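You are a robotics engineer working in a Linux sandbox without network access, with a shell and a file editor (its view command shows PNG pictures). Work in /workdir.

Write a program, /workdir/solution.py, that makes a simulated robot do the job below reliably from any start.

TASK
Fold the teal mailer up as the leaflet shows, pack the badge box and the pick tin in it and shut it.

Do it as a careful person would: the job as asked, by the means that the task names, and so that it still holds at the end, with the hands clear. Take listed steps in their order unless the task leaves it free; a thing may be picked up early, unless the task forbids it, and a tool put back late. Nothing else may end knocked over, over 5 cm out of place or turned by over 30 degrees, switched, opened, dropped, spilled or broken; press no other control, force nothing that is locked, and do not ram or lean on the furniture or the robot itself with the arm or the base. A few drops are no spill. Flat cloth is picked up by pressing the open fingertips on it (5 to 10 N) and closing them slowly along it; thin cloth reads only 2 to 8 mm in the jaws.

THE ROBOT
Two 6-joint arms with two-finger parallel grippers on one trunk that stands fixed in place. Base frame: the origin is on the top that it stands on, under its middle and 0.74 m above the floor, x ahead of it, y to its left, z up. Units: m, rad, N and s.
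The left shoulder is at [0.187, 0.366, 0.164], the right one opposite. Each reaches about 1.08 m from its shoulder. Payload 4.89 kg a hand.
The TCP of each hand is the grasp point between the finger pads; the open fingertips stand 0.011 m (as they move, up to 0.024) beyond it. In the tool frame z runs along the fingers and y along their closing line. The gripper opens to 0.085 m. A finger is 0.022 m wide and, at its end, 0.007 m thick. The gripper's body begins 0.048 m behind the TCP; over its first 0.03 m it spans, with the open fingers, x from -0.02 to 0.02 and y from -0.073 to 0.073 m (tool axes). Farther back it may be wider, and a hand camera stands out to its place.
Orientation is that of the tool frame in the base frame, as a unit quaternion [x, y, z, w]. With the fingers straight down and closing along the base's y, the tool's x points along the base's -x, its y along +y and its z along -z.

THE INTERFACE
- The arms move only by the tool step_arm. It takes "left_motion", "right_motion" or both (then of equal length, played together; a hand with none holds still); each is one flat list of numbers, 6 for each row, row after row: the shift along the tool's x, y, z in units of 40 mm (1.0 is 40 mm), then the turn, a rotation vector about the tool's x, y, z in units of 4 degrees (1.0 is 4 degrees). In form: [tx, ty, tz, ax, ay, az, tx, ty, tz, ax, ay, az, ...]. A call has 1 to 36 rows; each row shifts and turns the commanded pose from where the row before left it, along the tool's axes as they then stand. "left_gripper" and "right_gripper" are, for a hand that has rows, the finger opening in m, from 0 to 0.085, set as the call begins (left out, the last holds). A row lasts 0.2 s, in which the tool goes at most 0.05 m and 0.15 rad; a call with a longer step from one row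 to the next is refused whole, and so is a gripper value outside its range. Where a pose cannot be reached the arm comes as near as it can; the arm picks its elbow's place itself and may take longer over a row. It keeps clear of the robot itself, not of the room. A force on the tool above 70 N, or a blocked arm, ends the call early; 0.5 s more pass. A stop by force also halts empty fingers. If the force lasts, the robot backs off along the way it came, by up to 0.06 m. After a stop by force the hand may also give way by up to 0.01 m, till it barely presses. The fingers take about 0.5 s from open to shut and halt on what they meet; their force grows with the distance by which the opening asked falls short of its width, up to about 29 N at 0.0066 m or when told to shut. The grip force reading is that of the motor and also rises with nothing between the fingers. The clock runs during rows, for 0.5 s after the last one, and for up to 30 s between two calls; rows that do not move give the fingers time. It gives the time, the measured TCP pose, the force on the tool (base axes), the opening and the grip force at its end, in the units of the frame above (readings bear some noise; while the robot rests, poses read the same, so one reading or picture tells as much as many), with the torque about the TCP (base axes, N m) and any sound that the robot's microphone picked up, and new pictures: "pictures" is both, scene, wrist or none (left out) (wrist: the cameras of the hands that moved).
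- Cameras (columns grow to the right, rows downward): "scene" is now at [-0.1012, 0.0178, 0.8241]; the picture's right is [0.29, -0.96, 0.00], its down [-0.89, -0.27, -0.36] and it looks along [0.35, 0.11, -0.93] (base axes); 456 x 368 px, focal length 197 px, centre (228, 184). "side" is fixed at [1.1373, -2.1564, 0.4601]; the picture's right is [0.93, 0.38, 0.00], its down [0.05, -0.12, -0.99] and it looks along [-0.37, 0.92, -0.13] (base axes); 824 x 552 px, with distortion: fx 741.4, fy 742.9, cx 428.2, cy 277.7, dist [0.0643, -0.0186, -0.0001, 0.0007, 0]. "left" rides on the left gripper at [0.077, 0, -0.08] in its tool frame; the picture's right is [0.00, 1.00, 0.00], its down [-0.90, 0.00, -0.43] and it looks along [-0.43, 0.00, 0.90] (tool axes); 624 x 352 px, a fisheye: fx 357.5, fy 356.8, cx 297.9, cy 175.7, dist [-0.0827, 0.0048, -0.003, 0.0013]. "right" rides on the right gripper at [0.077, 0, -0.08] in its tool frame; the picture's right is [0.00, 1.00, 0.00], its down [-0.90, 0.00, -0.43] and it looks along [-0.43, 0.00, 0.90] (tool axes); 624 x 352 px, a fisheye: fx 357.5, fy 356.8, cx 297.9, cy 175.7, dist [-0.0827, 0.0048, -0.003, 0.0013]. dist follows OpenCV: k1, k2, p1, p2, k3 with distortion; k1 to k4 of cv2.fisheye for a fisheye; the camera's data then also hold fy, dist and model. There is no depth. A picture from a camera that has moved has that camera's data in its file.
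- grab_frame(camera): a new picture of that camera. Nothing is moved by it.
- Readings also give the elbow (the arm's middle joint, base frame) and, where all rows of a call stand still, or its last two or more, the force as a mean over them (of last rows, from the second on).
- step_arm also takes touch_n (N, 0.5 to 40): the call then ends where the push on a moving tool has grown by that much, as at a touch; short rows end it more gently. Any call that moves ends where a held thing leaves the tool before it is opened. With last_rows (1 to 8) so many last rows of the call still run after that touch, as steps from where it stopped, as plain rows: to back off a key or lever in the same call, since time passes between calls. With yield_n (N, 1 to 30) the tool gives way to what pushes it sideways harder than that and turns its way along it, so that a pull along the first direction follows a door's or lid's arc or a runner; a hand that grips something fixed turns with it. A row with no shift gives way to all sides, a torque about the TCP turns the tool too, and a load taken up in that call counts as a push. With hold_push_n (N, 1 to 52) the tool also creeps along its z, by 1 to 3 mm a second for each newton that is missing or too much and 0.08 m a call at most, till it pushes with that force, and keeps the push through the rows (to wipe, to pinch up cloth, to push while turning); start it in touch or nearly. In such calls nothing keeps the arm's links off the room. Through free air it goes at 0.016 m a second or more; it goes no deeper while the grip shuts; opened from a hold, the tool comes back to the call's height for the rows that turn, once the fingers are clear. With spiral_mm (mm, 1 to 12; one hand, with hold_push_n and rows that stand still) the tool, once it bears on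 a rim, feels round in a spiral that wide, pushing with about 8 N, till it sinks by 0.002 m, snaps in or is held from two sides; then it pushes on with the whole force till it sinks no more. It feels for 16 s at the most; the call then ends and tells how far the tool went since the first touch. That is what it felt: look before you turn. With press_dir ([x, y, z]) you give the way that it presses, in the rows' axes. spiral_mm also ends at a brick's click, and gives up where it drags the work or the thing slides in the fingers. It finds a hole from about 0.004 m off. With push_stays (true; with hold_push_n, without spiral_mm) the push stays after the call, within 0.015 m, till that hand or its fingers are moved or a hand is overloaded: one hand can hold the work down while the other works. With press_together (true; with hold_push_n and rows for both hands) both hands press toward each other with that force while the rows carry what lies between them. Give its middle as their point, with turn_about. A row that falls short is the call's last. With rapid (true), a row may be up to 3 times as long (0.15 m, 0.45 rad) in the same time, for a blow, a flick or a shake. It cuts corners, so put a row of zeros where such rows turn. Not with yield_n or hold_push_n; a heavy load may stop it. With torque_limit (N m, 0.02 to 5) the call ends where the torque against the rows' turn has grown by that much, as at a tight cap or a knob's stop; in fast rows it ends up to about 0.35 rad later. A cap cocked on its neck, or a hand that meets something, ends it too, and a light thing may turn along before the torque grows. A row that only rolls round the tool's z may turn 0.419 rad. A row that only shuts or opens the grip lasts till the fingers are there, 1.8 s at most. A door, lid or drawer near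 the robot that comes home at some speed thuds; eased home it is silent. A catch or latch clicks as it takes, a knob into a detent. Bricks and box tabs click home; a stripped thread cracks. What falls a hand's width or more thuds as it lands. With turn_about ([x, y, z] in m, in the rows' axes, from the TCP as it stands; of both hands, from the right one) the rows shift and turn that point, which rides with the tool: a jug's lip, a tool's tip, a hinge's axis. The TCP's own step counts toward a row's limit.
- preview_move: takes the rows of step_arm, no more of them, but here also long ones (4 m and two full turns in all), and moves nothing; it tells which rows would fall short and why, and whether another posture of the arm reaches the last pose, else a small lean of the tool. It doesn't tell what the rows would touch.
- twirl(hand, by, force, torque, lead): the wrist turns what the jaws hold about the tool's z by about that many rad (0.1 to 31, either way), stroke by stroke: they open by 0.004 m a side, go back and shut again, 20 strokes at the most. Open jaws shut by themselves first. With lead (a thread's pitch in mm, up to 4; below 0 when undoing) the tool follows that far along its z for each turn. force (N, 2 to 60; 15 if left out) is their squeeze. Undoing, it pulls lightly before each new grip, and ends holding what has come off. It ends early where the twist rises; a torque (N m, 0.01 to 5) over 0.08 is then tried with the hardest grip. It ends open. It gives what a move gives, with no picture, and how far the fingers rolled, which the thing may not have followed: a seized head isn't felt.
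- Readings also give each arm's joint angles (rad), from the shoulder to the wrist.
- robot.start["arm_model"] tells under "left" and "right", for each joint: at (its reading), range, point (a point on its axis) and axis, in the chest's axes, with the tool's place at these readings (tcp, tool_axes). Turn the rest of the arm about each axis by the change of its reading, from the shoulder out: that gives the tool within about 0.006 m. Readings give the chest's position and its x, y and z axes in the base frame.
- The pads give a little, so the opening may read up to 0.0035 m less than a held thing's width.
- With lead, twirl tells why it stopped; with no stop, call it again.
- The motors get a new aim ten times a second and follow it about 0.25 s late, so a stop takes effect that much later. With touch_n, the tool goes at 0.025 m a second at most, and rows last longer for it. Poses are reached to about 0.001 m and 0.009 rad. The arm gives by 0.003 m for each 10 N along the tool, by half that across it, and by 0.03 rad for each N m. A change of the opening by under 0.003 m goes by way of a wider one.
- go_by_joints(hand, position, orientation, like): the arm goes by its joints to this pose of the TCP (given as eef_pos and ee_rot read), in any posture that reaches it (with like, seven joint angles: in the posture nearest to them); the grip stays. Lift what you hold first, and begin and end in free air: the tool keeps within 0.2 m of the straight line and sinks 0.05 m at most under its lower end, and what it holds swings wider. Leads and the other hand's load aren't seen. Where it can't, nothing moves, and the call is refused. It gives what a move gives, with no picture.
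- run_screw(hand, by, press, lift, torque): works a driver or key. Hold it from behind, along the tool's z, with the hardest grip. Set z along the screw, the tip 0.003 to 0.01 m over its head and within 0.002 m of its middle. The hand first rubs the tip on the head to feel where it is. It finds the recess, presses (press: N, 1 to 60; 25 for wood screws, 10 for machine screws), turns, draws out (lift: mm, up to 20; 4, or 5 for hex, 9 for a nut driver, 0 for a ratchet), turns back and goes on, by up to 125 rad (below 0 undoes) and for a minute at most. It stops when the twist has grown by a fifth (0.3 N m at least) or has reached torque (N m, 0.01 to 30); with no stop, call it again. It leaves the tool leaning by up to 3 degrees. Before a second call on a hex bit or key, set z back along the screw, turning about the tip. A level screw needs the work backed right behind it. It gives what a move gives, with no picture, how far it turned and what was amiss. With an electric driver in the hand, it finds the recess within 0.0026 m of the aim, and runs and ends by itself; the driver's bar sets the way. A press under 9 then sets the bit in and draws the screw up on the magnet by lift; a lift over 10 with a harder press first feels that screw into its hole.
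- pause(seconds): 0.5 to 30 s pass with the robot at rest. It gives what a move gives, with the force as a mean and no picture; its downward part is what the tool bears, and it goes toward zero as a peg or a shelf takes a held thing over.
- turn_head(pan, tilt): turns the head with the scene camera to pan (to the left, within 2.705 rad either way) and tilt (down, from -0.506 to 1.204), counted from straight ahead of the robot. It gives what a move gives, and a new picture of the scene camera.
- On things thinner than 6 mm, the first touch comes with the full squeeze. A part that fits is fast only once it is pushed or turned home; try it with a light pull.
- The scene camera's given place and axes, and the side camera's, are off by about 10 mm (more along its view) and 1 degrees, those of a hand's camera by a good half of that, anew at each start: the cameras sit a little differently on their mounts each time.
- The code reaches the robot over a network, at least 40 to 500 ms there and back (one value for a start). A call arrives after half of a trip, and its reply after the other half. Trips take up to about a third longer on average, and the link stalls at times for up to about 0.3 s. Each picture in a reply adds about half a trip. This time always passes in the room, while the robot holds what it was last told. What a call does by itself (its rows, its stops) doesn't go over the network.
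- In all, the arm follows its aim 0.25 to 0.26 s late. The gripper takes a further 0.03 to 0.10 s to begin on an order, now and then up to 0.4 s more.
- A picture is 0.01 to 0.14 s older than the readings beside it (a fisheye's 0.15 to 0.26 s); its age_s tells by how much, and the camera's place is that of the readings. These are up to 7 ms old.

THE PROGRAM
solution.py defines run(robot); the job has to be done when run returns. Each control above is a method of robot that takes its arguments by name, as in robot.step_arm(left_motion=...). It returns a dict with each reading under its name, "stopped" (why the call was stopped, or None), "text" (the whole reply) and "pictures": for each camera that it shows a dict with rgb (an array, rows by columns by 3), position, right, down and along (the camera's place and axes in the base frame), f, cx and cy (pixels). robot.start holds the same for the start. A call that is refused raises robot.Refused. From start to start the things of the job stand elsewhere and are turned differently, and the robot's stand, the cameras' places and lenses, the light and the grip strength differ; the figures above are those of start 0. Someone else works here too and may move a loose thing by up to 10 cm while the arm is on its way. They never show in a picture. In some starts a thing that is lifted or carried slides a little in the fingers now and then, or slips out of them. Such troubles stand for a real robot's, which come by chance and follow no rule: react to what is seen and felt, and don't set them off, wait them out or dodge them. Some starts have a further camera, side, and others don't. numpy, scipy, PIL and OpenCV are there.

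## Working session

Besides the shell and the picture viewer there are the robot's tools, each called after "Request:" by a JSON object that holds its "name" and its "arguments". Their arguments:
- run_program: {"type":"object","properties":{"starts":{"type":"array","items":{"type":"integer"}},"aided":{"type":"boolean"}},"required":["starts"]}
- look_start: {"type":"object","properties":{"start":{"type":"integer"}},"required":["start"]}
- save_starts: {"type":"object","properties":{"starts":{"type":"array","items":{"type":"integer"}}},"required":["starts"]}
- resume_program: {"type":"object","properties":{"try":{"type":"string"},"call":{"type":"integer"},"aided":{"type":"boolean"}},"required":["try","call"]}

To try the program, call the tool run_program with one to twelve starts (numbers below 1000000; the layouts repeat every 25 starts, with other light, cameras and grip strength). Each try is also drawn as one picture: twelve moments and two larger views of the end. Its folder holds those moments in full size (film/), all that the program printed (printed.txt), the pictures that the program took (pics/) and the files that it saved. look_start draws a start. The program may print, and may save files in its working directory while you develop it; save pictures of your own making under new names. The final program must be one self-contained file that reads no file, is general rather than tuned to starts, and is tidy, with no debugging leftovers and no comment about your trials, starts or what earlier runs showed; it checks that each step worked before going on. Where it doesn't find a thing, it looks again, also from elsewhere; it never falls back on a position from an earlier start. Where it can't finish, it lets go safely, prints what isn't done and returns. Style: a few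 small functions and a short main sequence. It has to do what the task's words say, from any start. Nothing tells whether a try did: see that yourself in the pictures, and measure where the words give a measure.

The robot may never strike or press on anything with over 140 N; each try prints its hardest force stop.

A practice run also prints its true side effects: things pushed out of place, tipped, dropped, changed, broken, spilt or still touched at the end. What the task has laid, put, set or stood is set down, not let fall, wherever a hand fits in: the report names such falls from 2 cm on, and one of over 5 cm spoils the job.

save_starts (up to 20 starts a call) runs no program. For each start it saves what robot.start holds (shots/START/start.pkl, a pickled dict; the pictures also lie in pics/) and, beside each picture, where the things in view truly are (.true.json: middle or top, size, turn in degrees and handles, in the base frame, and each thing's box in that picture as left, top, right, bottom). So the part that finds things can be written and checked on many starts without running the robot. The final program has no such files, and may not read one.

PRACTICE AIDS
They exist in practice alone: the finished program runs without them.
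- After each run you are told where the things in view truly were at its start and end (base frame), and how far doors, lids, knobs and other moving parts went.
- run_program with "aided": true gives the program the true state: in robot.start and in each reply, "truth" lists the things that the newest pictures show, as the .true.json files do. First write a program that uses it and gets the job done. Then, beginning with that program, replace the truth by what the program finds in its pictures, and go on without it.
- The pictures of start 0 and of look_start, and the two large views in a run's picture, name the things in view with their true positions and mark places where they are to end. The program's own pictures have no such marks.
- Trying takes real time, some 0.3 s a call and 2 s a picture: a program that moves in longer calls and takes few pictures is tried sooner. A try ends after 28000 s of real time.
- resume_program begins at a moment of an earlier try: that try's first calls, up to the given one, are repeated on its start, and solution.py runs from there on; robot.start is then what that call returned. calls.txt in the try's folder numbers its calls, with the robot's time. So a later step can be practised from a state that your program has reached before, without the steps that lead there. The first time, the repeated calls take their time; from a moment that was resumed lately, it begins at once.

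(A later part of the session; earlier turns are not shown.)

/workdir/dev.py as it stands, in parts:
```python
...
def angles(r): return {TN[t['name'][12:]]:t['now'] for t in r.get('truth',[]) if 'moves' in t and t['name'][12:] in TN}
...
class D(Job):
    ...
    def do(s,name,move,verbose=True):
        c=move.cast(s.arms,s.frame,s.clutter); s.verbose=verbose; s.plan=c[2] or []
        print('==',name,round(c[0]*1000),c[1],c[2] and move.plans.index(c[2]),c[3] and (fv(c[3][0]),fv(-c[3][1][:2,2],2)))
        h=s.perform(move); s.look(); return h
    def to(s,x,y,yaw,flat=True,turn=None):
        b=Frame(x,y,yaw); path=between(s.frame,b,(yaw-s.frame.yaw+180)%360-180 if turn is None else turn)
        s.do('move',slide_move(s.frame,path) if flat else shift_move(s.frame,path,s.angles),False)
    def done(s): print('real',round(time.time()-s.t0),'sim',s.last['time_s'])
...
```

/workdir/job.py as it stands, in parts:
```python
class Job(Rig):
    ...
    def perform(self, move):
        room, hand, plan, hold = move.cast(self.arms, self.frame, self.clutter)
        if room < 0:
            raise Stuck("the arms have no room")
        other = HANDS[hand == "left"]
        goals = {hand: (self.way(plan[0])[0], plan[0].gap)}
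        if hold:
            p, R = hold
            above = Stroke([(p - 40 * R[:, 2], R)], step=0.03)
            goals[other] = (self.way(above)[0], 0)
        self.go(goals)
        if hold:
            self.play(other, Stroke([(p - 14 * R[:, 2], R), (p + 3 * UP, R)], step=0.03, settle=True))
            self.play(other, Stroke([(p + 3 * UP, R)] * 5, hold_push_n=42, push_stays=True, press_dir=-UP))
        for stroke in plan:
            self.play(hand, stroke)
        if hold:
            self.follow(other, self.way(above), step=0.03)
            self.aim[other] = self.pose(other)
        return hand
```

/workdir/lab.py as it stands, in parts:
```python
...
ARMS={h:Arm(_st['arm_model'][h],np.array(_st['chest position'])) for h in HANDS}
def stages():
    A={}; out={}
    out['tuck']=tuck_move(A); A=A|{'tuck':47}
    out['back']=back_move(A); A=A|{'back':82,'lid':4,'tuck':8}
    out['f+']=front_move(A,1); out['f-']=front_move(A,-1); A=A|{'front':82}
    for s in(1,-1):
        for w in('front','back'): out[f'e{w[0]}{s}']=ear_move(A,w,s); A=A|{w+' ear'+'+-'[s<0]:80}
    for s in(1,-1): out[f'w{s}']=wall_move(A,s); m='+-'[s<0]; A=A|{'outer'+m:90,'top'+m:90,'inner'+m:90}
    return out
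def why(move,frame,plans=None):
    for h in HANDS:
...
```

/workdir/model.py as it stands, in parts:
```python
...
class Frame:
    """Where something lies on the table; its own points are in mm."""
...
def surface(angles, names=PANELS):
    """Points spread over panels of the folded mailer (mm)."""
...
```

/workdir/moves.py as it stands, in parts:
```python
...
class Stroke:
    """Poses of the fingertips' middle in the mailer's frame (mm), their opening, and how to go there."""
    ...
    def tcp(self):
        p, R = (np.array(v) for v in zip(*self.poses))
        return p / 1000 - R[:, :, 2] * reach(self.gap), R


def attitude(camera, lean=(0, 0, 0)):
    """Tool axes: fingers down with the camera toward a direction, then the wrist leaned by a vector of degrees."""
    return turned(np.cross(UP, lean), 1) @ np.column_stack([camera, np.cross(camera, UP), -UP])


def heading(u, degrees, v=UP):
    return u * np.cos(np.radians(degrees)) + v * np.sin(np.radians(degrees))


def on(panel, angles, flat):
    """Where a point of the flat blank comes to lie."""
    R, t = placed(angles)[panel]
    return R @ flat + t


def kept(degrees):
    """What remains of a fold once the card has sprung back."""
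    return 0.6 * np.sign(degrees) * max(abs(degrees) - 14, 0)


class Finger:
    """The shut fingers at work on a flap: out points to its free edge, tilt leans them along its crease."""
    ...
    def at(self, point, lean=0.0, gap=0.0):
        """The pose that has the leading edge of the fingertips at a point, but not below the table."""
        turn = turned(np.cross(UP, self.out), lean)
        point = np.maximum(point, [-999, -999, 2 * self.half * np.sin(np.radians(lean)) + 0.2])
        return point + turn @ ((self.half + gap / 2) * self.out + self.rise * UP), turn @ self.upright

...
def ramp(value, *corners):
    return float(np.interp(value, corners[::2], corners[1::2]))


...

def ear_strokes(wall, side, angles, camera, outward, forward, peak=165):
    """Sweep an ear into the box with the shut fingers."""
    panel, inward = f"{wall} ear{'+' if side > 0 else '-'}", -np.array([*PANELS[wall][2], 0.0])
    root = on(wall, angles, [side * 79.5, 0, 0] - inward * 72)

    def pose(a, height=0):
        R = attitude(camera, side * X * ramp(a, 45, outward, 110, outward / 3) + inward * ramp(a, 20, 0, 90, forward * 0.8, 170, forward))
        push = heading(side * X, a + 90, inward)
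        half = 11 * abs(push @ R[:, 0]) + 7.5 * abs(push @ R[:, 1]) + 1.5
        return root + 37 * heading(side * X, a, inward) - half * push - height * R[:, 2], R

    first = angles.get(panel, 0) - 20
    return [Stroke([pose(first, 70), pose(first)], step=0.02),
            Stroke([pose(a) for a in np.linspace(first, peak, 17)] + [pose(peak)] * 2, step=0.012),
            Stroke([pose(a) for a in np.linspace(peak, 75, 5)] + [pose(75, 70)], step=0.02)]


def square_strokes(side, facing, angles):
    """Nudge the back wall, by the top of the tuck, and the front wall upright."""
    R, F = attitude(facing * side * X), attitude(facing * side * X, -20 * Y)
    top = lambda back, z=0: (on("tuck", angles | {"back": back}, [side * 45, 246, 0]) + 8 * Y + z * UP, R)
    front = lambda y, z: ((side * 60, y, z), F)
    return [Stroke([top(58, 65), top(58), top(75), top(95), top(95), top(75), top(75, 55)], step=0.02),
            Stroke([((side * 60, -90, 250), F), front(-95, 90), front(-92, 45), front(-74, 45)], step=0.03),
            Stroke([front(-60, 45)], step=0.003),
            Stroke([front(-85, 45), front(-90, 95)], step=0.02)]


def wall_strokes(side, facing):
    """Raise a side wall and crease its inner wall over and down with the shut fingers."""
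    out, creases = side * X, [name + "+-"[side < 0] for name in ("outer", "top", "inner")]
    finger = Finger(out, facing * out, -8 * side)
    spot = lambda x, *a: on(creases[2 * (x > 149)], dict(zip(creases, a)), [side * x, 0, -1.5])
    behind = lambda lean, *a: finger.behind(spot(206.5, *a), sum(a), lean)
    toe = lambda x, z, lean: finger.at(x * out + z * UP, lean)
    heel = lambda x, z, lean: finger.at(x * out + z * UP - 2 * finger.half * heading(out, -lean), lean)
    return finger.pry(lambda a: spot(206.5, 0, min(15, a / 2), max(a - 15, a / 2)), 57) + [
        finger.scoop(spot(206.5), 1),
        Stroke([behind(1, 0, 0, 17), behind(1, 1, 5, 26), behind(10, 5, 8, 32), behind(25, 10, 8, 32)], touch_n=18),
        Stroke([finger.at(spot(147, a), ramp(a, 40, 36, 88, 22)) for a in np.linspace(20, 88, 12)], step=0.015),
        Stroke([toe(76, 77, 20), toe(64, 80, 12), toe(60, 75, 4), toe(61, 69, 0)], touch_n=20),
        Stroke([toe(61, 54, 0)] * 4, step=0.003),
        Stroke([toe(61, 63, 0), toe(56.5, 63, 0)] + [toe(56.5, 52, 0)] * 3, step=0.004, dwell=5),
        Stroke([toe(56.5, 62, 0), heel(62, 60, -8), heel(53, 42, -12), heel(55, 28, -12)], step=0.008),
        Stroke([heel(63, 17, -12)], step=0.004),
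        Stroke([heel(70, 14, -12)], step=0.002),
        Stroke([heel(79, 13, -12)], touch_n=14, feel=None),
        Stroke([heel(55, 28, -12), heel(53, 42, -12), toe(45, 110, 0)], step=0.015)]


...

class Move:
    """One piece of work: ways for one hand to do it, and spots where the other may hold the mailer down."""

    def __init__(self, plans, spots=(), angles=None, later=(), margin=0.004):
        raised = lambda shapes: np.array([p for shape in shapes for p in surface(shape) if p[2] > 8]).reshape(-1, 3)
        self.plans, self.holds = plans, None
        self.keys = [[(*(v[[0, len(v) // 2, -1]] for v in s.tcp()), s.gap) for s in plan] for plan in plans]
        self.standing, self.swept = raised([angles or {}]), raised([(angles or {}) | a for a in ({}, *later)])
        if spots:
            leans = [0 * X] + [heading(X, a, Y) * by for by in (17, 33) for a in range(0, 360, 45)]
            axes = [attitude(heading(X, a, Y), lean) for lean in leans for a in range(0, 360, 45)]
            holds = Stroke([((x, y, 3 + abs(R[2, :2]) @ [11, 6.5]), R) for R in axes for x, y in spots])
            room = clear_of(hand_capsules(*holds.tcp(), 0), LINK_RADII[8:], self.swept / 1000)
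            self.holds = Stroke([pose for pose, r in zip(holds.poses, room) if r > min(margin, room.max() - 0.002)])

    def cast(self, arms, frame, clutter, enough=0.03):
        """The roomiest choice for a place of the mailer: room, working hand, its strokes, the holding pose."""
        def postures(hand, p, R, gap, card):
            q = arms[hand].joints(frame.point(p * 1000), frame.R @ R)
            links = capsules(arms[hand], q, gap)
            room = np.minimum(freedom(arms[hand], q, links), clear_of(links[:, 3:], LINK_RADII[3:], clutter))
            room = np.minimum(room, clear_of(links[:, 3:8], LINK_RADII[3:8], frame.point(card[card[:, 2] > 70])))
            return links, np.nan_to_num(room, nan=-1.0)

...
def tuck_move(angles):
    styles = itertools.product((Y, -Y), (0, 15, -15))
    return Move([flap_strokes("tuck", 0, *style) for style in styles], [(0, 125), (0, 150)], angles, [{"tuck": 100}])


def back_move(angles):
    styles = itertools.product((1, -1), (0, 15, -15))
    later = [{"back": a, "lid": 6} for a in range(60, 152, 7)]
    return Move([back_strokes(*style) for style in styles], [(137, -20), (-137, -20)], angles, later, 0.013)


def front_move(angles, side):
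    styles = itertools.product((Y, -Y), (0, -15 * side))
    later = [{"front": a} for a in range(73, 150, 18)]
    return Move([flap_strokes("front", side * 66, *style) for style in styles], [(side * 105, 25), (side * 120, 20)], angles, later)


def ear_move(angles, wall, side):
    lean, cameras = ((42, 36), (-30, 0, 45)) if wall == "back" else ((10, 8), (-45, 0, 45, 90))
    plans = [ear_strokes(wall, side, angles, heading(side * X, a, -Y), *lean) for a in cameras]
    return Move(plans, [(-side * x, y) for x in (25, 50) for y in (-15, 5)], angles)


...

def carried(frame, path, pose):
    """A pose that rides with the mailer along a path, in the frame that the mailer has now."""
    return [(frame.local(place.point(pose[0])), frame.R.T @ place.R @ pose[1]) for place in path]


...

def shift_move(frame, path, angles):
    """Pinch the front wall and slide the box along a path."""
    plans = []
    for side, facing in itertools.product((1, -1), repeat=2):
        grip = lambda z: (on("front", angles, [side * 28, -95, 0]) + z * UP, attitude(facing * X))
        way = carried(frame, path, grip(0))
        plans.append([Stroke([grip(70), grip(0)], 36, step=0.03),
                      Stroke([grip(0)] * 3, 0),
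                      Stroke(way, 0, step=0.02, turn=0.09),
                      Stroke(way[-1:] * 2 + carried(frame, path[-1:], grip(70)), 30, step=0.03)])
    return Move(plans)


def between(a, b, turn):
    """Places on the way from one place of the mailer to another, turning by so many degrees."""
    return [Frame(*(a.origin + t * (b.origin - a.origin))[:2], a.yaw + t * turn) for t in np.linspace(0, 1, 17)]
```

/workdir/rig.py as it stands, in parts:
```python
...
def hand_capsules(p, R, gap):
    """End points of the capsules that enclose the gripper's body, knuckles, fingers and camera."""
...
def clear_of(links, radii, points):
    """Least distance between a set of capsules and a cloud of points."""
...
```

Request:
{"name": "resume_program", "arguments": {"try": "059_start4", "call": 143, "aided": true}}

```text
start 4: the program ran to its end; ended at 284 s after 13 calls; force stops 0; side effects: mailer is still touched; picture: runs/060_start4/film.png
truly, at the start (base frame, m): teal mailer middle [0.301, 0.001, 0.002], turned 112.0 degrees; badge box middle [0.221, -0.269, 0.009], turned -117.0 degrees; teal mailer inside top [0.297, 0.0, 0.003], turned 112.0 degrees; pick tin middle [0.378, 0.355, 0.008], turned -39.0 degrees; teal mailer left inner wall middle [0.369, -0.163, 0.002], turned to 0.0 degrees (shut 90.0, open 0.0); teal mailer left front ear middle [0.415, -0.063, 0.002], turned to -0.0 degrees (shut 90.0, open 0.0); teal mailer left wall top middle [0.357, -0.133, 0.002], turned to 0.0 degrees (shut 90.0, open 0.0); teal mailer left outer wall middle [0.344, -0.103, 0.002], turned to -0.0 degrees (shut 90.0, open 0.0); teal mailer left back ear middle [0.266, -0.124, 0.002], turned to 0.0 degrees (shut 90.0, open 0.0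); teal mailer front wall middle [0.377, 0.033, 0.002], turned to 0.0 degrees (shut 90.0, open 0.0)
truly, at the end (base frame, m): teal mailer middle [0.307, -0.001, 0.002], turned 112.0 degrees; badge box middle [0.221, -0.269, 0.009], turned -117.0 degrees; teal mailer inside top [0.304, -0.003, 0.003], turned 112.0 degrees; pick tin middle [0.378, 0.355, 0.008], turned -39.0 degrees; teal mailer left wall top middle [0.338, -0.075, 0.061], turned to 90.7 degrees (shut 90.0, open 0.0); teal mailer left lid wing middle [0.287, -0.111, 0.111], turned to 0.6 degrees (shut 90.0, open 0.0); teal mailer front wall middle [0.358, 0.02, 0.031], turned to 86.5 degrees (shut 90.0, open 0.0); teal mailer back wall middle [0.257, -0.022, 0.031], turned to 86.1 degrees (shut 90.0, open 0.0); teal mailer right outer wall middle [0.265, 0.103, 0.002], turned to 0.2 degrees (shut 90.0, open 0.0); teal mailer right front ear middle [0.323, 0.116, 0.029], turned to -11.7 degrees (shut 90.0, open 0.0); teal mailer left inner wall middle [0.337, -0.072, 0.031], turned to 88.6 degrees (shut 90.0, open 0.0); teal mailer left outer wall middle [0.339, -0.078, 0.031], turned to 89.5 degrees (shut 90.0, open 0.0); teal mailer left front ear middle [0.367, -0.063, 0.031], turned to 89.4 degrees (shut 90.0, open 0.0); teal mailer left back ear middle [0.309, -0.087, 0.031], turned to 89.4 degrees (shut 90.0, open 0.0); teal mailer right back ear middle [0.214, 0.071, 0.029], turned to -11.3 degrees (shut 90.0, open 0.0); teal mailer lid middle [0.251, -0.024, 0.111], turned to -1.3 degrees (shut 90.0, open 0.0)
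truly, parts that move: teal mailer left inner wall turns from 90 (shut) to 0 (open) degrees: 0 at the start, 0 to 109.6 on the way, 88.6 at the end; teal mailer left front ear turns from 90 (shut) to 0 (open) degrees: -0 at the start, -28.7 to 164.9 on the way, 89.4 at the end; teal mailer left wall top turns from 90 (shut) to 0 (open) degrees: 0 at the start, -1.4 to 92 on the way, 90.7 at the end; teal mailer left outer wall turns from 90 (shut) to 0 (open) degrees: -0 at the start, -1.3 to 91.3 on the way, 89.5 at the end; teal mailer left back ear turns from 90 (shut) to 0 (open) degrees: 0 at the start, -28.4 to 153.1 on the way, 89.4 at the end; teal mailer front wall turns from 90 (shut) to 0 (open) degrees: 0 at the start, 0 to 148.9 on the way, 86.5 at the end; teal mailer tuck flap turns from 90 (shut) to 0 (open) degrees: -0 at the start, -0 to 93.7 on the way, 10.8 at the end; teal mailer lid turns from 90 (shut) to 0 (open) degrees: -0 at the start, -4.5 to 5 on the way, -1.3 at the end
M (0.307 -0.001) 112.2 B=86 eB+=-11 eB-=89 F=86 eF+=-12 eF-=89 i-=92 o-=89 t-=77 tuck=10 t=271
0 r (-56 0 13) g0 F(6 -0 1)  
1 r (-57 0 13) g0 F(8 1 4) i-=96 
2 r (-59 0 13) g0 F(10 1 4) i-=101 t-=72 
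3 r (-62 0 14) g0 F(9 0 4) i-=106 t-=70 
4 r (-64 0 14) g0 F(10 0 4) i-=110 
5 r (-65 0 13) g0 F(13 0 2) i-=107 t-=73 
6 r (-65 0 13) g0 F(18 0 4)  
7 r (-79 1 74) g0 F(-0 -1 1)  
   SOUND heard: click, click
8 r (-79 1 61) g0 F(0 7 23) i-=91 t-=89 
9 r (-78 1 61) g0 F(1 10 32) i-=88 t-=92 
10 r (-79 2 90) g0 F(1 0 0)  
M (0.307 -0.001) 112.2 B=86 eB+=-11 eB-=89 F=86 eF+=-12 eF-=89 i-=89 o-=90 t-=91 tuck=10 t=284
real 24 sim 283.6
```

```bash
cd /workdir; python3 - <<'E'
s=open('moves.py').read()
a=s.index('def ear_strokes'); b=s.index('def square_strokes')
s=s[:a]+'''def sweep_strokes(root, side, inward, first, peak, camera, outward, forward, dwell=0):
    """Sweep an ear or a wing round its upright crease with the shut fingers."""
    def pose(a, height=0):
        lean = side * X * ramp(a, 45, outward, 110, outward / 3) + inward * ramp(a, 20, 0, 90, forward * 0.8, 170, forward)
        R, push = attitude(camera, lean), heading(side * X, a + 90, inward)
        half = 11 * abs(push @ R[:, 0]) + 7.5 * abs(push @ R[:, 1]) + 1.5
        return root + 37 * heading(side * X, a, inward) - half * push - height * R[:, 2], R

    return [Stroke([pose(first - 20, 70), pose(first - 20)], step=0.02),
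            Stroke([pose(a) for a in np.linspace(first - 20, peak, 17)] + [pose(peak)] * 2, step=0.012, dwell=dwell),
            Stroke([pose(a) for a in np.linspace(peak, 75, 5)] + [pose(75, 70)], step=0.02)]


'''+s[b:]
a=s.index('        Stroke([heel(63, 17, -12)], step=0.004)'); b=s.index('class Move')
s=s[:a]+'''        Stroke([heel(63, 17, -12), heel(70, 14, -12)], step=0.003),
        Stroke([heel(70, 14, -12)] * 12, hold_push_n=19, press_dir=out),
        Stroke([heel(55, 28, -12), heel(53, 42, -12), toe(45, 80, 0), toe(66, 72, 0)], step=0.015, settle=True),
        Stroke([toe(66, 52, 0)] * 2, step=0.004),
        Stroke([toe(66, 110, 0)], step=0.02)]


def shut_strokes(angles, x, facing):
    """Fold the tuck, straddle it and the lid, lead it in behind the front wall and press the lid down."""
    finger = Finger(Y, facing * X)
    outside = lambda lid, tuck, d: on("tuck", angles | {"lid": lid, "tuck": tuck}, [x, 213.5 + d, -1.5])
    behind = lambda tuck, d, z=0: finger.at(outside(ramp(tuck, 10, 0, 60, 9), tuck, d) + z * UP)
    over = lambda y, z: ((x, y, z), finger.upright)

    def fork(lid, gap, tuck=106):
        rise = np.radians(180 - angles["back"] - lid)
        fall = np.radians(tuck) - rise
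        ridge = outside(lid, tuck, -1.5 * np.tan(np.radians(tuck / 2)))
        depth = gap / (1 / np.tan(rise) + 1 / np.tan(fall))
        return over(ridge[1] + depth / np.tan(rise) - gap / 2, ridge[2] - depth)

    poised = behind(78, 30)
    return [Stroke([behind(-35, 38, 60), behind(-35, 38)] + [behind(a, 38) for a in range(0, 70, 13)] + [poised], step=0.02),
            Stroke([poised] * 2, 30),
            Stroke([(fork(12, 30)[0] + 13 * UP, finger.upright), fork(12, 30)], 30, step=0.01),
            Stroke([fork(a, 38) for a in range(14, 33, 6)], 38, step=0.01, touch_n=15),
            Stroke([fork(a, 50) for a in range(32, 53, 5)], 50, step=0.008, touch_n=15),
            Stroke([fork(a, 62) for a in range(52, 73, 4)], 62, step=0.008, touch_n=15),
            Stroke([over(-35, 74), over(-60, 68), over(-62, 62)], 62, step=0.01, touch_n=20, feel=None),
            Stroke([over(-62, 66), over(-36, 66)], 0),
            Stroke([over(-36, 55)], touch_n=14, feel=None, dwell=10),
            Stroke([over(-36, 120)], step=0.015)]


'''+s[b:]
a=s.index('        if spots:'); b=s.index('    def cast')
s=s[:a]+'''        if spots:
            leans = [0 * X] + [heading(X, a, Y) * by for by in (17, 33) for a in range(0, 360, 45)]
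            if spots[0][2] > 3:
                leans = [X * np.sign(spots[0][0]) * a + Y * b for a in (0, 12) for b in (0, -17, -33, 17)]
            axes = [attitude(heading(X, a, Y), lean) for lean in leans for a in range(0, 360, 45)]
            holds = Stroke([(spot + UP * (abs(R[2, :2]) @ [11, 6.5]), R) for R in axes for spot in spots])
            card = self.swept[self.swept[:, 2] > spots[0][2] + 5]
            room = clear_of(hand_capsules(*holds.tcp(), 0), LINK_RADII[8:], card / 1000)
            self.holds = Stroke([pose for pose, r in zip(holds.poses, room) if r > min(margin, room.max() - 0.002)])

'''+s[b:]
s=s.replace("[(0, 125), (0, 150)]","[(0, 125, 3), (0, 150, 3)]").replace("[(137, -20), (-137, -20)]","[(137, -20, 3), (-137, -20, 3)]").replace("[(side * 105, 25), (side * 120, 20)]","[(side * 105, 25, 3), (side * 120, 20, 3)]")
a=s.index('def ear_move'); b=s.index('def carried')
s=s[:a]+'''def on_wall(side, x=80):
    return [(side * x, y, 62) for y in (-35, -5)]


def ear_move(angles, wall, side):
    lean, cameras = ((42, 36), (-30, 0, 45)) if wall == "back" else ((10, 8), (-45, 0, 45, 90))
    inward, first = -np.array([*PANELS[wall][2], 0.0]), angles.get(f"{wall} ear{mark(side)}", 0)
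    root = on(wall, angles, side * 79.5 * X - inward * 72)
    plans = [sweep_strokes(root, side, inward, first, 165, heading(side * X, a, -Y), *lean) for a in cameras]
    return Move(plans, [(-side * x, y, 3) for x in (25, 50) for y in (-15, 5)], angles)


def wall_move(angles, side):
    second = angles.get("top" + mark(-side), 0) > 80
    plans = [square_strokes(side, a, angles)[:0 if second else None] + wall_strokes(side, a) for a in (1, -1)]
    return Move(plans, on_wall(-side) if second else [(-side * x, y, 3) for x in (25, 45) for y in (-5, 10)], angles)


def wing_move(angles, side):
    root, first = on("lid", angles, [side * 72.4, 170, 0]), angles.get("wing" + mark(side), 0)
    plans = [sweep_strokes(root, side, -Y, first, 176, heading(side * X, a, -Y), 12, 30, 8) for a in (-30, 0, 45)]
    return Move(plans, on_wall(-side), angles)


def shut_move(angles, side):
    later = [{"lid": a, "tuck": 100} for a in range(15, 95, 15)]
    return Move([shut_strokes(angles, -side * 28, a) for a in (1, -1)], [(side * 84, -42, 62)], angles, later, -0.003)


'''+s[b:]
s=s.replace('def kept(degrees):\n    """What remains of a fold once the card has sprung back."""\n    return 0.6 * np.sign(degrees) * max(abs(degrees) - 14, 0)','def mark(side):\n    return "+" if side > 0 else "-"').replace('name + "+-"[side < 0]','name + mark(side)')
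a=s.index('def shift_move'); b=s.index('def between')
s=s[:a]+'''def shift_move(frame, path, angles):
    """Pinch a finished side wall, or else the front wall, and slide the box along a path."""
    spots = [(np.array([side * 79.7, -15, 42]), Y) for side in (1, -1) if angles.get("top" + mark(side), 0) > 80]
    spots = spots or [(on("front", angles, [side * 28, -95, 0]), X) for side in (1, -1)]
    plans = []
    for (spot, along), facing in itertools.product(spots, (1, -1)):
        grip = lambda z: (spot + z * UP, attitude(facing * along))
        way = carried(frame, path, grip(0))
        plans.append([Stroke([grip(70), grip(0)], 36, step=0.03),
                      Stroke([grip(0)] * 3, 0),
                      Stroke(way, 0, step=0.02, turn=0.09),
                      Stroke(way[-1:] * 2 + carried(frame, path[-1:], grip(70)), 30, step=0.03)])
    return Move(plans)


'''+s[b:]
open('moves.py','w').write(s)
s=open('lab.py').read()
s=s.replace("A=A|{'back':82,'lid':4,'tuck':8}","A=A|{'back':86,'lid':0,'tuck':10}").replace("A=A|{'front':82}","A=A|{'front':86}").replace("    return out\n","    for s in(1,-1): out[f'g{s}']=wing_move(A,s)\n    A=A|{'wing+':95,'wing-':95}\n    for s in(1,-1): out[f's{s}']=shut_move(A,s)\n    return out\n",1)
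s=s.replace("    for s in(1,-1): out[f'w{s}']=wall_move(A,s);","    out['W-1']=wall_move(A,-1); out['W1']=wall_move(A,1); out['w1']=wall_move(A|{'outer-':90,'top-':90,'inner-':90},1)\n    for s in(1,-1):\n        if s<0: out[f'w{s}']=wall_move(A,s)\n       ")
open('lab.py','w').write(s)
s=open('job.py').read()
s=s.replace("(p + 3 * UP, R)","(p + 4 * UP, R)")
open('job.py','w').write(s)
E
cat > tmp/t1.py <<'E'
exec(open('/workdir/dev.py').read())
S=stages()
for f in [(0.304,0,112),(0.3,0.05,71),(0.3,0,90),(0.34,0,90)]:
  print(f,end=' ')
  for k,m in S.items(): c=m.cast(ARMS,Frame(*f),np.zeros((0,3))); print(k,max(-99,round(c[0]*1000)),(c[1] or '-')[0],end='; ')
  print()
A={'back':86,'tuck':10}
for P in S['g1'].plans:
  p,R=P[1].tcp(); print((1000*clear_of(hand_capsules(p,R,0)[:,[0,1,4]],LINK_RADII[[8,9,12]],surface(A,['lid','tuck'])/1000)).round())
for s in S['s1'].plans[0]: print(s.gap,[tuple(p.round().astype(int)[1:].tolist()) for p,R in s.poses])
E
OMP_NUM_THREADS=1 python3 tmp/t1.py; grep -n -E " 20[4-8]\.[0-9] s" runs/059_start4/calls.txt
```

```text
(0.304, 0, 112) tuck 10 l; back 30 r; f+ 30 r; f- 30 l; ef1 20 l; eb1 -99 -; ef-1 17 r; eb-1 30 r; W-1 17 r; W1 -99 -; w1 11 r; w-1 25 r; g1 30 l; g-1 30 r; s1 30 r; s-1 30 l; 
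(0.3, 0.05, 71) tuck 30 l; back 30 l; f+ 30 r; f- 30 l; ef1 16 l; eb1 30 l; ef-1 20 r; eb-1 -99 -; W-1 -99 -; W1 17 l; w1 24 l; w-1 12 l; g1 30 l; g-1 30 r; s1 30 r; s-1 30 l; 
(0.3, 0, 90) tuck -99 -; back -99 -; f+ 30 r; f- 30 l; ef1 20 l; eb1 -99 -; ef-1 20 r; eb-1 -99 -; W-1 17 r; W1 17 l; w1 30 l; w-1 30 r; g1 30 l; g-1 30 r; s1 30 r; s-1 30 l; 
(0.34, 0, 90) tuck -99 -; back -99 -; f+ 30 r; f- 30 l; ef1 20 l; eb1 -99 -; ef-1 20 r; eb-1 -99 -; W-1 17 r; W1 17 l; w1 30 l; w-1 30 r; g1 30 l; g-1 30 r; s1 30 r; s-1 30 l; 
[32. 34. 35. 36. 34. 27. 21. 19. 22. 27. 26. 25. 24. 21. 15. 11.  7.  7.  7.]
[32. 34. 35. 35. 36. 38. 40. 35. 31. 30. 28. 28. 24. 19. 13.  7. -1. -1. -1.]
[10. 16. 21. 27. 35. 37. 39. 43. 47. 52. 51. 46. 41. 35. 30. 24. 18. 18. 18.]
0.0 [(95, 251), (95, 191), (74, 200), (64, 200), (50, 197), (38, 192), (26, 185), (19, 176), (25, 167)]
0.03 [(25, 167), (25, 167)]
0.03 [(30, 164), (30, 151)]
0.038 [(24, 146), (16, 141), (9, 135), (3, 129)]
0.05 [(1, 121), (-2, 115), (-5, 110), (-8, 105), (-10, 100)]
0.062 [(-8, 92), (-8, 89), (-9, 85), (-9, 82), (-10, 79), (-11, 77)]
0.062 [(-35, 74), (-60, 68), (-62, 62)]
0.0 [(-62, 66), (-36, 66)]
0.0 [(-36, 55)]
0.0 [(-36, 120)]
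107:107 205.4 s step_arm
108:108 206.4 s step_arm
109:109 206.6 s grab_frame
110:110 208.3 s step_arm
```

```bash
cd /workdir; python3 - <<'E'
s=open('moves.py').read()
s=s.replace("poised = behind(78, 30)","poised = behind(78, 24)").replace('''Stroke([poised] * 2, 30),
            Stroke([(fork(12, 30)[0] + 13 * UP, finger.upright), fork(12, 30)], 30, step=0.01),''','''Stroke([poised, over(42, 166), over(42, 153)], 38, step=0.01),''')
open('moves.py','w').write(s)
E
cat > solution.py <<'E'
exec(open('/workdir/dev.py').read())
A={'front':78,'back':79,'lid':0,'tuck':10,'front ear-':87,'back ear-':80,'front ear+':-12,'back ear+':-12}
def run(robot):
  x=D(robot,A)
  try:
    x.to(0.3,0.05,71,False)
    x.do('eb+',ear_move(x.angles,'back',1),False)
    x.do('ef+',ear_move(x.angles,'front',1),False)
    x.do('w+',wall_move(x.angles,1),False)
    x.to(0.31,0.01,90,False)
    x.do('w-',wall_move(x.angles,-1))
    x.do('g-',wing_move(x.angles,-1))
    x.do('g+',wing_move(x.angles,1),False)
    x.do('shut',shut_move(x.angles,1))
  except Stuck as e: print('STUCK',e)
  x.done()
E
```

```text
(no output)
```

Request:
{"name": "resume_program", "arguments": {"try": "059_start4", "call": 108, "aided": true}}

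```text
start 4: the program ran to its end; ended at 235 s after 19 calls; force stops 1, the hardest at 70 N; side effects: mailer is still touched; picture: runs/061_start4/film.png
truly, at the start (base frame, m): teal mailer middle [0.301, 0.001, 0.002], turned 112.0 degrees; badge box middle [0.221, -0.269, 0.009], turned -117.0 degrees; teal mailer inside top [0.297, 0.0, 0.003], turned 112.0 degrees; pick tin middle [0.378, 0.355, 0.008], turned -39.0 degrees; teal mailer left inner wall middle [0.369, -0.163, 0.002], turned to 0.0 degrees (shut 90.0, open 0.0); teal mailer left front ear middle [0.415, -0.063, 0.002], turned to -0.0 degrees (shut 90.0, open 0.0); teal mailer left wall top middle [0.357, -0.133, 0.002], turned to 0.0 degrees (shut 90.0, open 0.0); teal mailer left outer wall middle [0.344, -0.103, 0.002], turned to -0.0 degrees (shut 90.0, open 0.0); teal mailer left back ear middle [0.266, -0.124, 0.002], turned to 0.0 degrees (shut 90.0, open 0.0); teal mailer front wall middle [0.377, 0.033, 0.002], turned to 0.0 degrees (shut 90.0, open 0.0)
truly, at the end (base frame, m): teal mailer middle [0.309, 0.045, 0.002], turned 70.0 degrees; badge box middle [0.221, -0.269, 0.009], turned -117.0 degrees; teal mailer inside top [0.305, 0.046, 0.003], turned 70.0 degrees; pick tin middle [0.378, 0.355, 0.008], turned -39.0 degrees; teal mailer right back ear middle [0.283, 0.163, 0.027], turned to -7.8 degrees (shut 90.0, open 0.0); teal mailer left front ear middle [0.31, -0.042, 0.03], turned to 86.6 degrees (shut 90.0, open 0.0); teal mailer left back ear middle [0.243, -0.021, 0.035], turned to 79.9 degrees (shut 90.0, open 0.0); teal mailer right lid wing middle [0.258, 0.162, 0.106], turned to 0.3 degrees (shut 90.0, open 0.0); teal mailer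 left outer wall middle [0.271, -0.062, 0.002], turned to 0.2 degrees (shut 90.0, open 0.0); teal mailer back wall middle [0.25, 0.065, 0.03], turned to 71.3 degrees (shut 90.0, open 0.0); teal mailer front wall middle [0.359, 0.026, 0.031], turned to 87.9 degrees (shut 90.0, open 0.0); teal mailer left wall top middle [0.26, -0.093, 0.002], turned to 0.9 degrees (shut 90.0, open 0.0); teal mailer right wall top middle [0.358, 0.182, 0.002], turned to 0.1 degrees (shut 90.0, open 0.0); teal mailer right outer wall middle [0.347, 0.151, 0.002], turned to 0.7 degrees (shut 90.0, open 0.0); teal mailer right inner wall middle [0.369, 0.212, 0.003], turned to 0.0 degrees (shut 90.0, open 0.0); teal mailer left lid wing middle [0.195, -0.014, 0.106], turned to 0.6 degrees (shut 90.0, open 0.0)
truly, parts that move: teal mailer left inner wall turns from 90 (shut) to 0 (open) degrees: 0 at the start, 0 to 2.2 on the way, 1.1 at the end; teal mailer left front ear turns from 90 (shut) to 0 (open) degrees: -0 at the start, -28.7 to 164.9 on the way, 86.6 at the end; teal mailer left wall top turns from 90 (shut) to 0 (open) degrees: 0 at the start, -1.4 to 1 on the way, 0.9 at the end; teal mailer left outer wall turns from 90 (shut) to 0 (open) degrees: -0 at the start, -1.3 to 1 on the way, 0.2 at the end; teal mailer left back ear turns from 90 (shut) to 0 (open) degrees: 0 at the start, -28.4 to 153.1 on the way, 79.9 at the end; teal mailer front wall turns from 90 (shut) to 0 (open) degrees: 0 at the start, 0 to 148.9 on the way, 87.9 at the end; teal mailer tuck flap turns from 90 (shut) to 0 (open) degrees: -0 at the start, -0 to 93.7 on the way, 9.5 at the end; teal mailer lid turns from 90 (shut) to 0 (open) degrees: -0 at the start, -0 to 5 on the way, 0.4 at the end
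M (0.306 0.000) 112.3 B=78 eB+=-11 eB-=80 F=78 eF+=-12 eF-=87 tuck=10 t=205
== move 30 left 0 None
M (0.309 0.046) 71.3 B=76 eB+=-11 eB-=80 F=88 eF+=-12 eF-=87 tuck=10 t=220
== eb+ 29 left 0 ('(-50 5 3)', '(-0.00 -0.00)')
STUCK the left hand stopped in row 5 (left hand): the force on the tool passed its limit at 70 N (the readings
real 58 sim 235.3
```

```bash
cd /workdir; tail -8 runs/061_start4/calls.txt | tr '\n' ';'; ls runs/061_start4/film; python3 -c "
import cv2,glob
f=sorted(glob.glob('/workdir/runs/061_start4/film/*.png'))[-1]; im=cv2.imread(f); print(im.shape); cv2.imwrite('/workdir/tmp/s.png',im)"
```

```text
120 227.6 s go_by_joints;121 228.5 s go_by_joints;122 229.5 s step_arm;123 230.3 s step_arm;124 231.1 s step_arm;125 232.0 s go_by_joints;126 233.6 s step_arm;127 235.3 s step_arm;00_0s.png
01_23s.png
02_36s.png
03_58s.png
04_75s.png
05_92s.png
06_118s.png
07_135s.png
08_166s.png
09_202s.png
10_218s.png
11_235s.png
(400, 640, 3)
```

View /workdir/runs/061_start4/film.png

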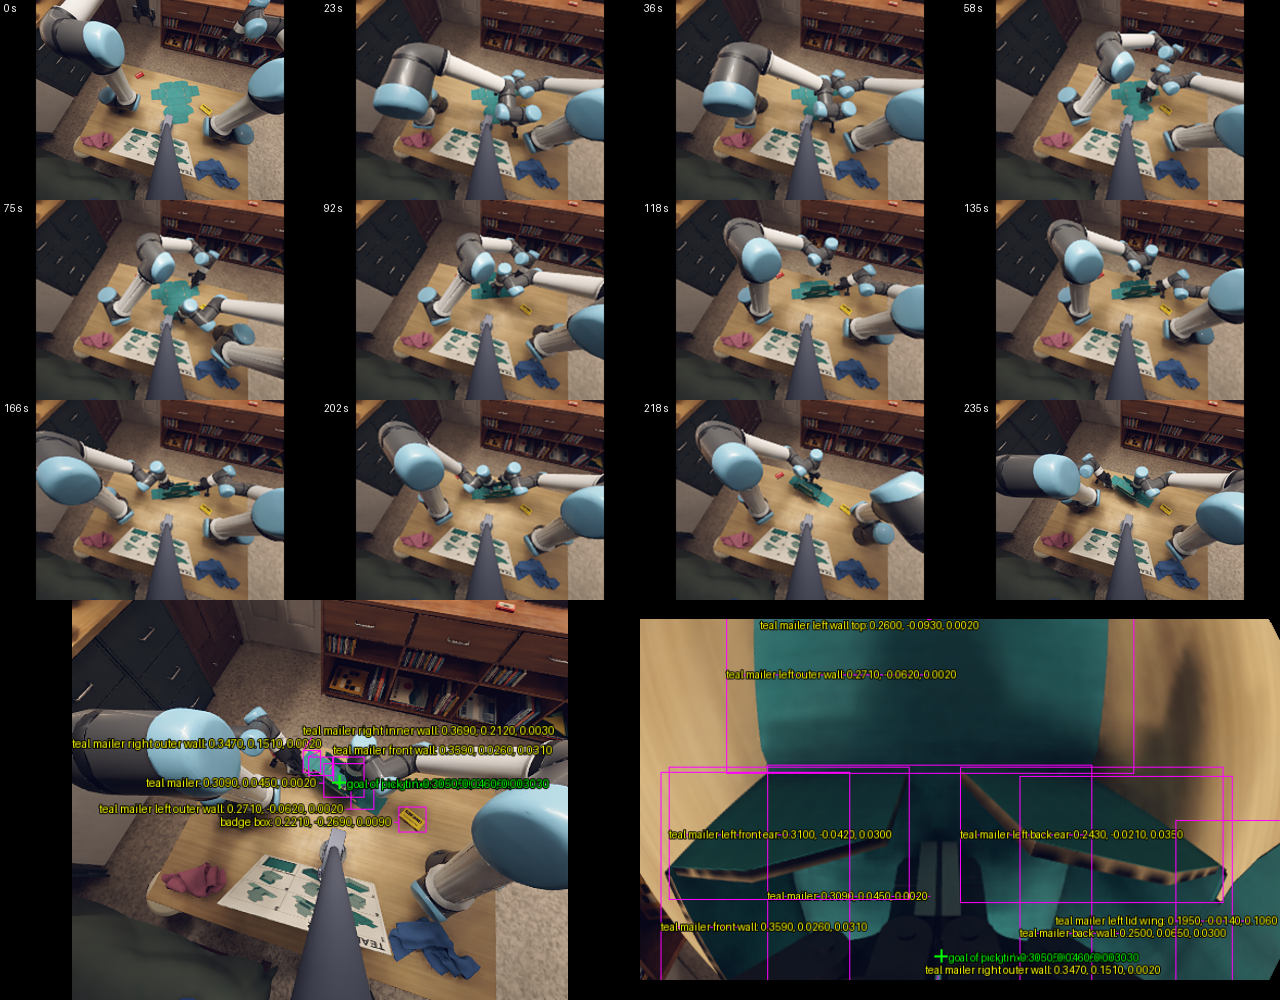

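```bash
cd /workdir; python3 - <<'E'
s=open('moves.py').read()
s=s.replace("""[Stroke([pose(first - 20, 70), pose(first - 20)], step=0.02),
            Stroke([pose(a) for a in np.linspace(first - 20, peak, 17)]""","""[Stroke([pose(first - 38, 70), pose(first - 38)], touch_n=15),
            Stroke([pose(a) for a in np.linspace(first - 38, peak, 19)]""")
open('moves.py','w').write(s)
E
```

```text
(no output)
```

Request:
{"name": "resume_program", "arguments": {"try": "059_start4", "call": 108, "aided": true}}

```text
start 4: the program ran to its end; ended at 357 s after 83 calls; force stops 0; side effects: none; picture: runs/062_start4/film.png
truly, at the start (base frame, m): teal mailer middle [0.301, 0.001, 0.002], turned 112.0 degrees; badge box middle [0.221, -0.269, 0.009], turned -117.0 degrees; teal mailer inside top [0.297, 0.0, 0.003], turned 112.0 degrees; pick tin middle [0.378, 0.355, 0.008], turned -39.0 degrees; teal mailer left inner wall middle [0.369, -0.163, 0.002], turned to 0.0 degrees (shut 90.0, open 0.0); teal mailer left front ear middle [0.415, -0.063, 0.002], turned to -0.0 degrees (shut 90.0, open 0.0); teal mailer left wall top middle [0.357, -0.133, 0.002], turned to 0.0 degrees (shut 90.0, open 0.0); teal mailer left outer wall middle [0.344, -0.103, 0.002], turned to -0.0 degrees (shut 90.0, open 0.0); teal mailer left back ear middle [0.266, -0.124, 0.002], turned to 0.0 degrees (shut 90.0, open 0.0); teal mailer front wall middle [0.377, 0.033, 0.002], turned to 0.0 degrees (shut 90.0, open 0.0)
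truly, at the end (base frame, m): teal mailer middle [0.313, 0.01, 0.002], turned 90.0 degrees; badge box middle [0.221, -0.269, 0.009], turned -117.0 degrees; teal mailer inside top [0.309, 0.01, 0.003], turned 90.0 degrees; pick tin middle [0.378, 0.355, 0.008], turned -39.0 degrees; teal mailer front wall middle [0.367, 0.01, 0.031], turned to 88.3 degrees (shut 90.0, open 0.0); teal mailer right inner wall middle [0.313, 0.118, 0.067], turned to 42.8 degrees (shut 90.0, open 0.0); teal mailer right front ear middle [0.344, 0.091, 0.03], turned to 86.2 degrees (shut 90.0, open 0.0); teal mailer lid middle [0.245, 0.01, 0.11], turned to -0.9 degrees (shut 90.0, open 0.0); teal mailer right lid wing middle [0.245, 0.104, 0.111], turned to 0.3 degrees (shut 90.0, open 0.0); teal mailer tuck flap middle [0.238, 0.01, 0.186], turned to 10.6 degrees (shut 90.0, open 0.0); teal mailer right back ear middle [0.28, 0.093, 0.032], turned to 81.7 degrees (shut 90.0, open 0.0); teal mailer right wall top middle [0.314, 0.139, 0.043], turned to 51.5 degrees (shut 90.0, open 0.0); teal mailer right outer wall middle [0.313, 0.116, 0.021], turned to 39.9 degrees (shut 90.0, open 0.0); teal mailer left front ear middle [0.343, -0.071, 0.03], turned to 86.5 degrees (shut 90.0, open 0.0); teal mailer back wall middle [0.257, 0.01, 0.031], turned to 82.2 degrees (shut 90.0, open 0.0); teal mailer left lid wing middle [0.244, -0.083, 0.111], turned to -1.5 degrees (shut 90.0, open 0.0)
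truly, parts that move: teal mailer left inner wall turns from 90 (shut) to 0 (open) degrees: 0 at the start, 0 to 1.1 on the way, 0.9 at the end; teal mailer left front ear turns from 90 (shut) to 0 (open) degrees: -0 at the start, -0 to 86.7 on the way, 86.5 at the end; teal mailer left wall top turns from 90 (shut) to 0 (open) degrees: 0 at the start, 0 to 0.9 on the way, 0.7 at the end; teal mailer left outer wall turns from 90 (shut) to 0 (open) degrees: -0 at the start, -0 to 1 on the way, 0.7 at the end; teal mailer left back ear turns from 90 (shut) to 0 (open) degrees: 0 at the start, 0 to 80 on the way, 79.8 at the end; teal mailer front wall turns from 90 (shut) to 0 (open) degrees: 0 at the start, 0 to 90 on the way, 88.3 at the end; teal mailer right front ear turns from 90 (shut) to 0 (open) degrees: -11.8 at the start, -12.6 to 164 on the way, 86.2 at the end; teal mailer back wall turns from 90 (shut) to 0 (open) degrees: 77.9 at the start, 73 to 86.5 on the way, 82.2 at the end
M (0.306 0.000) 112.3 B=78 eB+=-11 eB-=80 F=78 eF+=-12 eF-=87 tuck=10 t=205
== move 30 left 0 None
M (0.309 0.046) 71.3 B=76 eB+=-11 eB-=80 F=88 eF+=-12 eF-=87 tuck=10 t=220
== eb+ 25 left 0 ('(-50 5 3)', '(-0.00 -0.00)')
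M (0.309 0.046) 71.3 B=73 eB+=82 eB-=80 F=73 eF+=-13 eF-=87 tuck=10 t=245
== ef+ 20 left 0 ('(-50 -15 7)', '(-0.21 0.21)')
M (0.308 0.046) 71.3 B=73 eB+=82 eB-=80 F=78 eF+=86 eF-=87 tuck=10 t=266
== w+ 30 left 0 ('(-25 -5 9)', '(-0.54 0.00)')
M (0.309 0.046) 71.2 B=86 eB+=82 eB-=80 F=86 eF+=86 eF-=86 i+=43 t+=52 tuck=10 t=342
== move 30 left 0 None
  TRAVEL CHANGED {'outer+': 39.8}
M (0.313 0.010) 90.0 B=82 eB+=82 eB-=80 F=88 eF+=86 eF-=86 i+=43 o+=40 t+=52 tuck=11 t=357
== w- -1000 None None None
STUCK the arms have no room
real 325 sim 357.1
```

```bash
cd /workdir; grep -E " 26[5-7]\.[0-9] s" runs/062_start4/calls.txt; cat > solution.py <<'E'
exec(open('/workdir/dev.py').read())
A={'front':78,'back':73,'lid':0,'tuck':10,'front ear-':87,'back ear-':80,'front ear+':86,'back ear+':82}
def run(robot):
  x=D(robot,A); x.shots=(16,17); x.shotcams=('left',)
  try:
    x.do('w+',wall_move(x.angles,1))
  except Stuck as e: print('STUCK',e)
  x.done()
E
```

```text
141 265.5 s step_arm
142 265.6 s grab_frame
143 267.9 s step_arm
```

Request:
{"name": "resume_program", "arguments": {"try": "062_start4", "call": 141, "aided": true}}

```text
start 4: the program ran to its end; ended at 332 s after 40 calls; force stops 1, the hardest at 74 N; side effects: mailer is still touched; mailer right inner is still touched; mailer front is still touched; picture: runs/063_start4/film.png
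truly, at the start (base frame, m): teal mailer middle [0.301, 0.001, 0.002], turned 112.0 degrees; badge box middle [0.221, -0.269, 0.009], turned -117.0 degrees; teal mailer inside top [0.297, 0.0, 0.003], turned 112.0 degrees; pick tin middle [0.378, 0.355, 0.008], turned -39.0 degrees; teal mailer left inner wall middle [0.369, -0.163, 0.002], turned to 0.0 degrees (shut 90.0, open 0.0); teal mailer left front ear middle [0.415, -0.063, 0.002], turned to -0.0 degrees (shut 90.0, open 0.0); teal mailer left wall top middle [0.357, -0.133, 0.002], turned to 0.0 degrees (shut 90.0, open 0.0); teal mailer left outer wall middle [0.344, -0.103, 0.002], turned to -0.0 degrees (shut 90.0, open 0.0); teal mailer left back ear middle [0.266, -0.124, 0.002], turned to 0.0 degrees (shut 90.0, open 0.0); teal mailer front wall middle [0.377, 0.033, 0.002], turned to 0.0 degrees (shut 90.0, open 0.0)
truly, at the end (base frame, m): teal mailer middle [0.31, 0.047, 0.002], turned 71.0 degrees; badge box middle [0.221, -0.269, 0.009], turned -117.0 degrees; teal mailer inside top [0.306, 0.048, 0.003], turned 71.0 degrees; pick tin middle [0.378, 0.355, 0.008], turned -39.0 degrees; teal mailer right inner wall middle [0.33, 0.109, 0.055], turned to 94.0 degrees (shut 90.0, open 0.0); teal mailer left front ear middle [0.314, -0.04, 0.032], turned to 86.5 degrees (shut 90.0, open 0.0); teal mailer left back ear middle [0.254, -0.023, 0.03], turned to 79.9 degrees (shut 90.0, open 0.0); teal mailer right wall top middle [0.339, 0.135, 0.063], turned to 28.3 degrees (shut 90.0, open 0.0); teal mailer front wall middle [0.362, 0.03, 0.031], turned to 84.5 degrees (shut 90.0, open 0.0); teal mailer right front ear middle [0.365, 0.112, 0.032], turned to 91.6 degrees (shut 90.0, open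 0.0); teal mailer right outer wall middle [0.338, 0.131, 0.031], turned to 79.5 degrees (shut 90.0, open 0.0); teal mailer back wall middle [0.259, 0.064, 0.031], turned to 87.7 degrees (shut 90.0, open 0.0); teal mailer right back ear middle [0.306, 0.133, 0.031], turned to 88.3 degrees (shut 90.0, open 0.0); teal mailer left outer wall middle [0.274, -0.06, 0.002], turned to 0.5 degrees (shut 90.0, open 0.0); teal mailer lid middle [0.254, 0.066, 0.111], turned to -2.1 degrees (shut 90.0, open 0.0); teal mailer right lid wing middle [0.284, 0.154, 0.112], turned to 0.3 degrees (shut 90.0, open 0.0)
truly, parts that move: teal mailer left inner wall turns from 90 (shut) to 0 (open) degrees: 0 at the start, 0 to 1.1 on the way, 1 at the end; teal mailer left front ear turns from 90 (shut) to 0 (open) degrees: -0 at the start, -0 to 86.7 on the way, 86.5 at the end; teal mailer left wall top turns from 90 (shut) to 0 (open) degrees: 0 at the start, 0 to 0.9 on the way, 0.7 at the end; teal mailer left outer wall turns from 90 (shut) to 0 (open) degrees: -0 at the start, -0 to 0.9 on the way, 0.5 at the end; teal mailer left back ear turns from 90 (shut) to 0 (open) degrees: 0 at the start, 0 to 80 on the way, 79.9 at the end; teal mailer front wall turns from 90 (shut) to 0 (open) degrees: 0 at the start, 0 to 90 on the way, 84.5 at the end; teal mailer right front ear turns from 90 (shut) to 0 (open) degrees: -11.8 at the start, -12.6 to 164.1 on the way, 91.6 at the end; teal mailer back wall turns from 90 (shut) to 0 (open) degrees: 77.9 at the start, 74.2 to 91.8 on the way, 87.7 at the end
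M (0.309 0.046) 71.3 B=74 eB+=82 eB-=80 F=78 eF+=86 eF-=87 tuck=10 t=265
== w+ 30 left 0 ('(-25 -5 9)', '(-0.54 0.00)')
H r (-25 -6 8) g0 F(-4 3 40)  
0 l (45 104 243) g0 F(0 -0 0) B=86 
1 l (59 -75 45) g0 F(-1 1 0)  
2 l (60 -62 45) g0 F(0 -9 -1) F=89 
3 l (59 -89 95) g0 F(-0 -0 0) F=87 
4 l (223 0 4) g0 F(-1 0 0)  
5 l (220 -0 1) g0 F(-0 1 1)  
6 l! (218 -1 2) g0 F(0 0 -0)  
7 l (218 -1 2) g0 F(15 1 0)  
8 l (187 -1 53) g0 F(5 -0 5) i+=52 t+=11 
9 l (229 1 36) g0 F(-0 0 1) i+=21 t+=-1 
10 l (226 0 4) g0 F(0 -0 -1)  
11 l (189 0 38) g0 F(0 0 0) i+=35 o+=10 t+=6 
12 l (99 -1 63) g0 F(1 0 -0) B=83 eB+=89 eF+=89 i+=22 o+=87 t+=2 
13 l (71 -0 71) g0 F(-0 1 4) i+=66 o+=89 t+=17 
14 l (71 -0 62) g0 F(1 3 24) i+=31 o+=84 t+=81 
15 l (64 0 56) g0 F(-6 -0 10) B=86 i+=54 o+=89 t+=98 
16 l (39 -0 46) g0 F(-11 13 54) B=92 eB+=126 F=85 eF+=92 i+=103 lid=-15 t+=17 
17 l! (38 -2 47) g0 F(-2 -1 9) B=88 i+=94 lid=-2 o+=79 t+=28  stopped in row 4 (left hand): the force on the tool passed its limit a
STUCK the left hand stopped in row 4 (left hand): the force on the tool passed its limit at 74 N (the readings
real 155 sim 331.5
```

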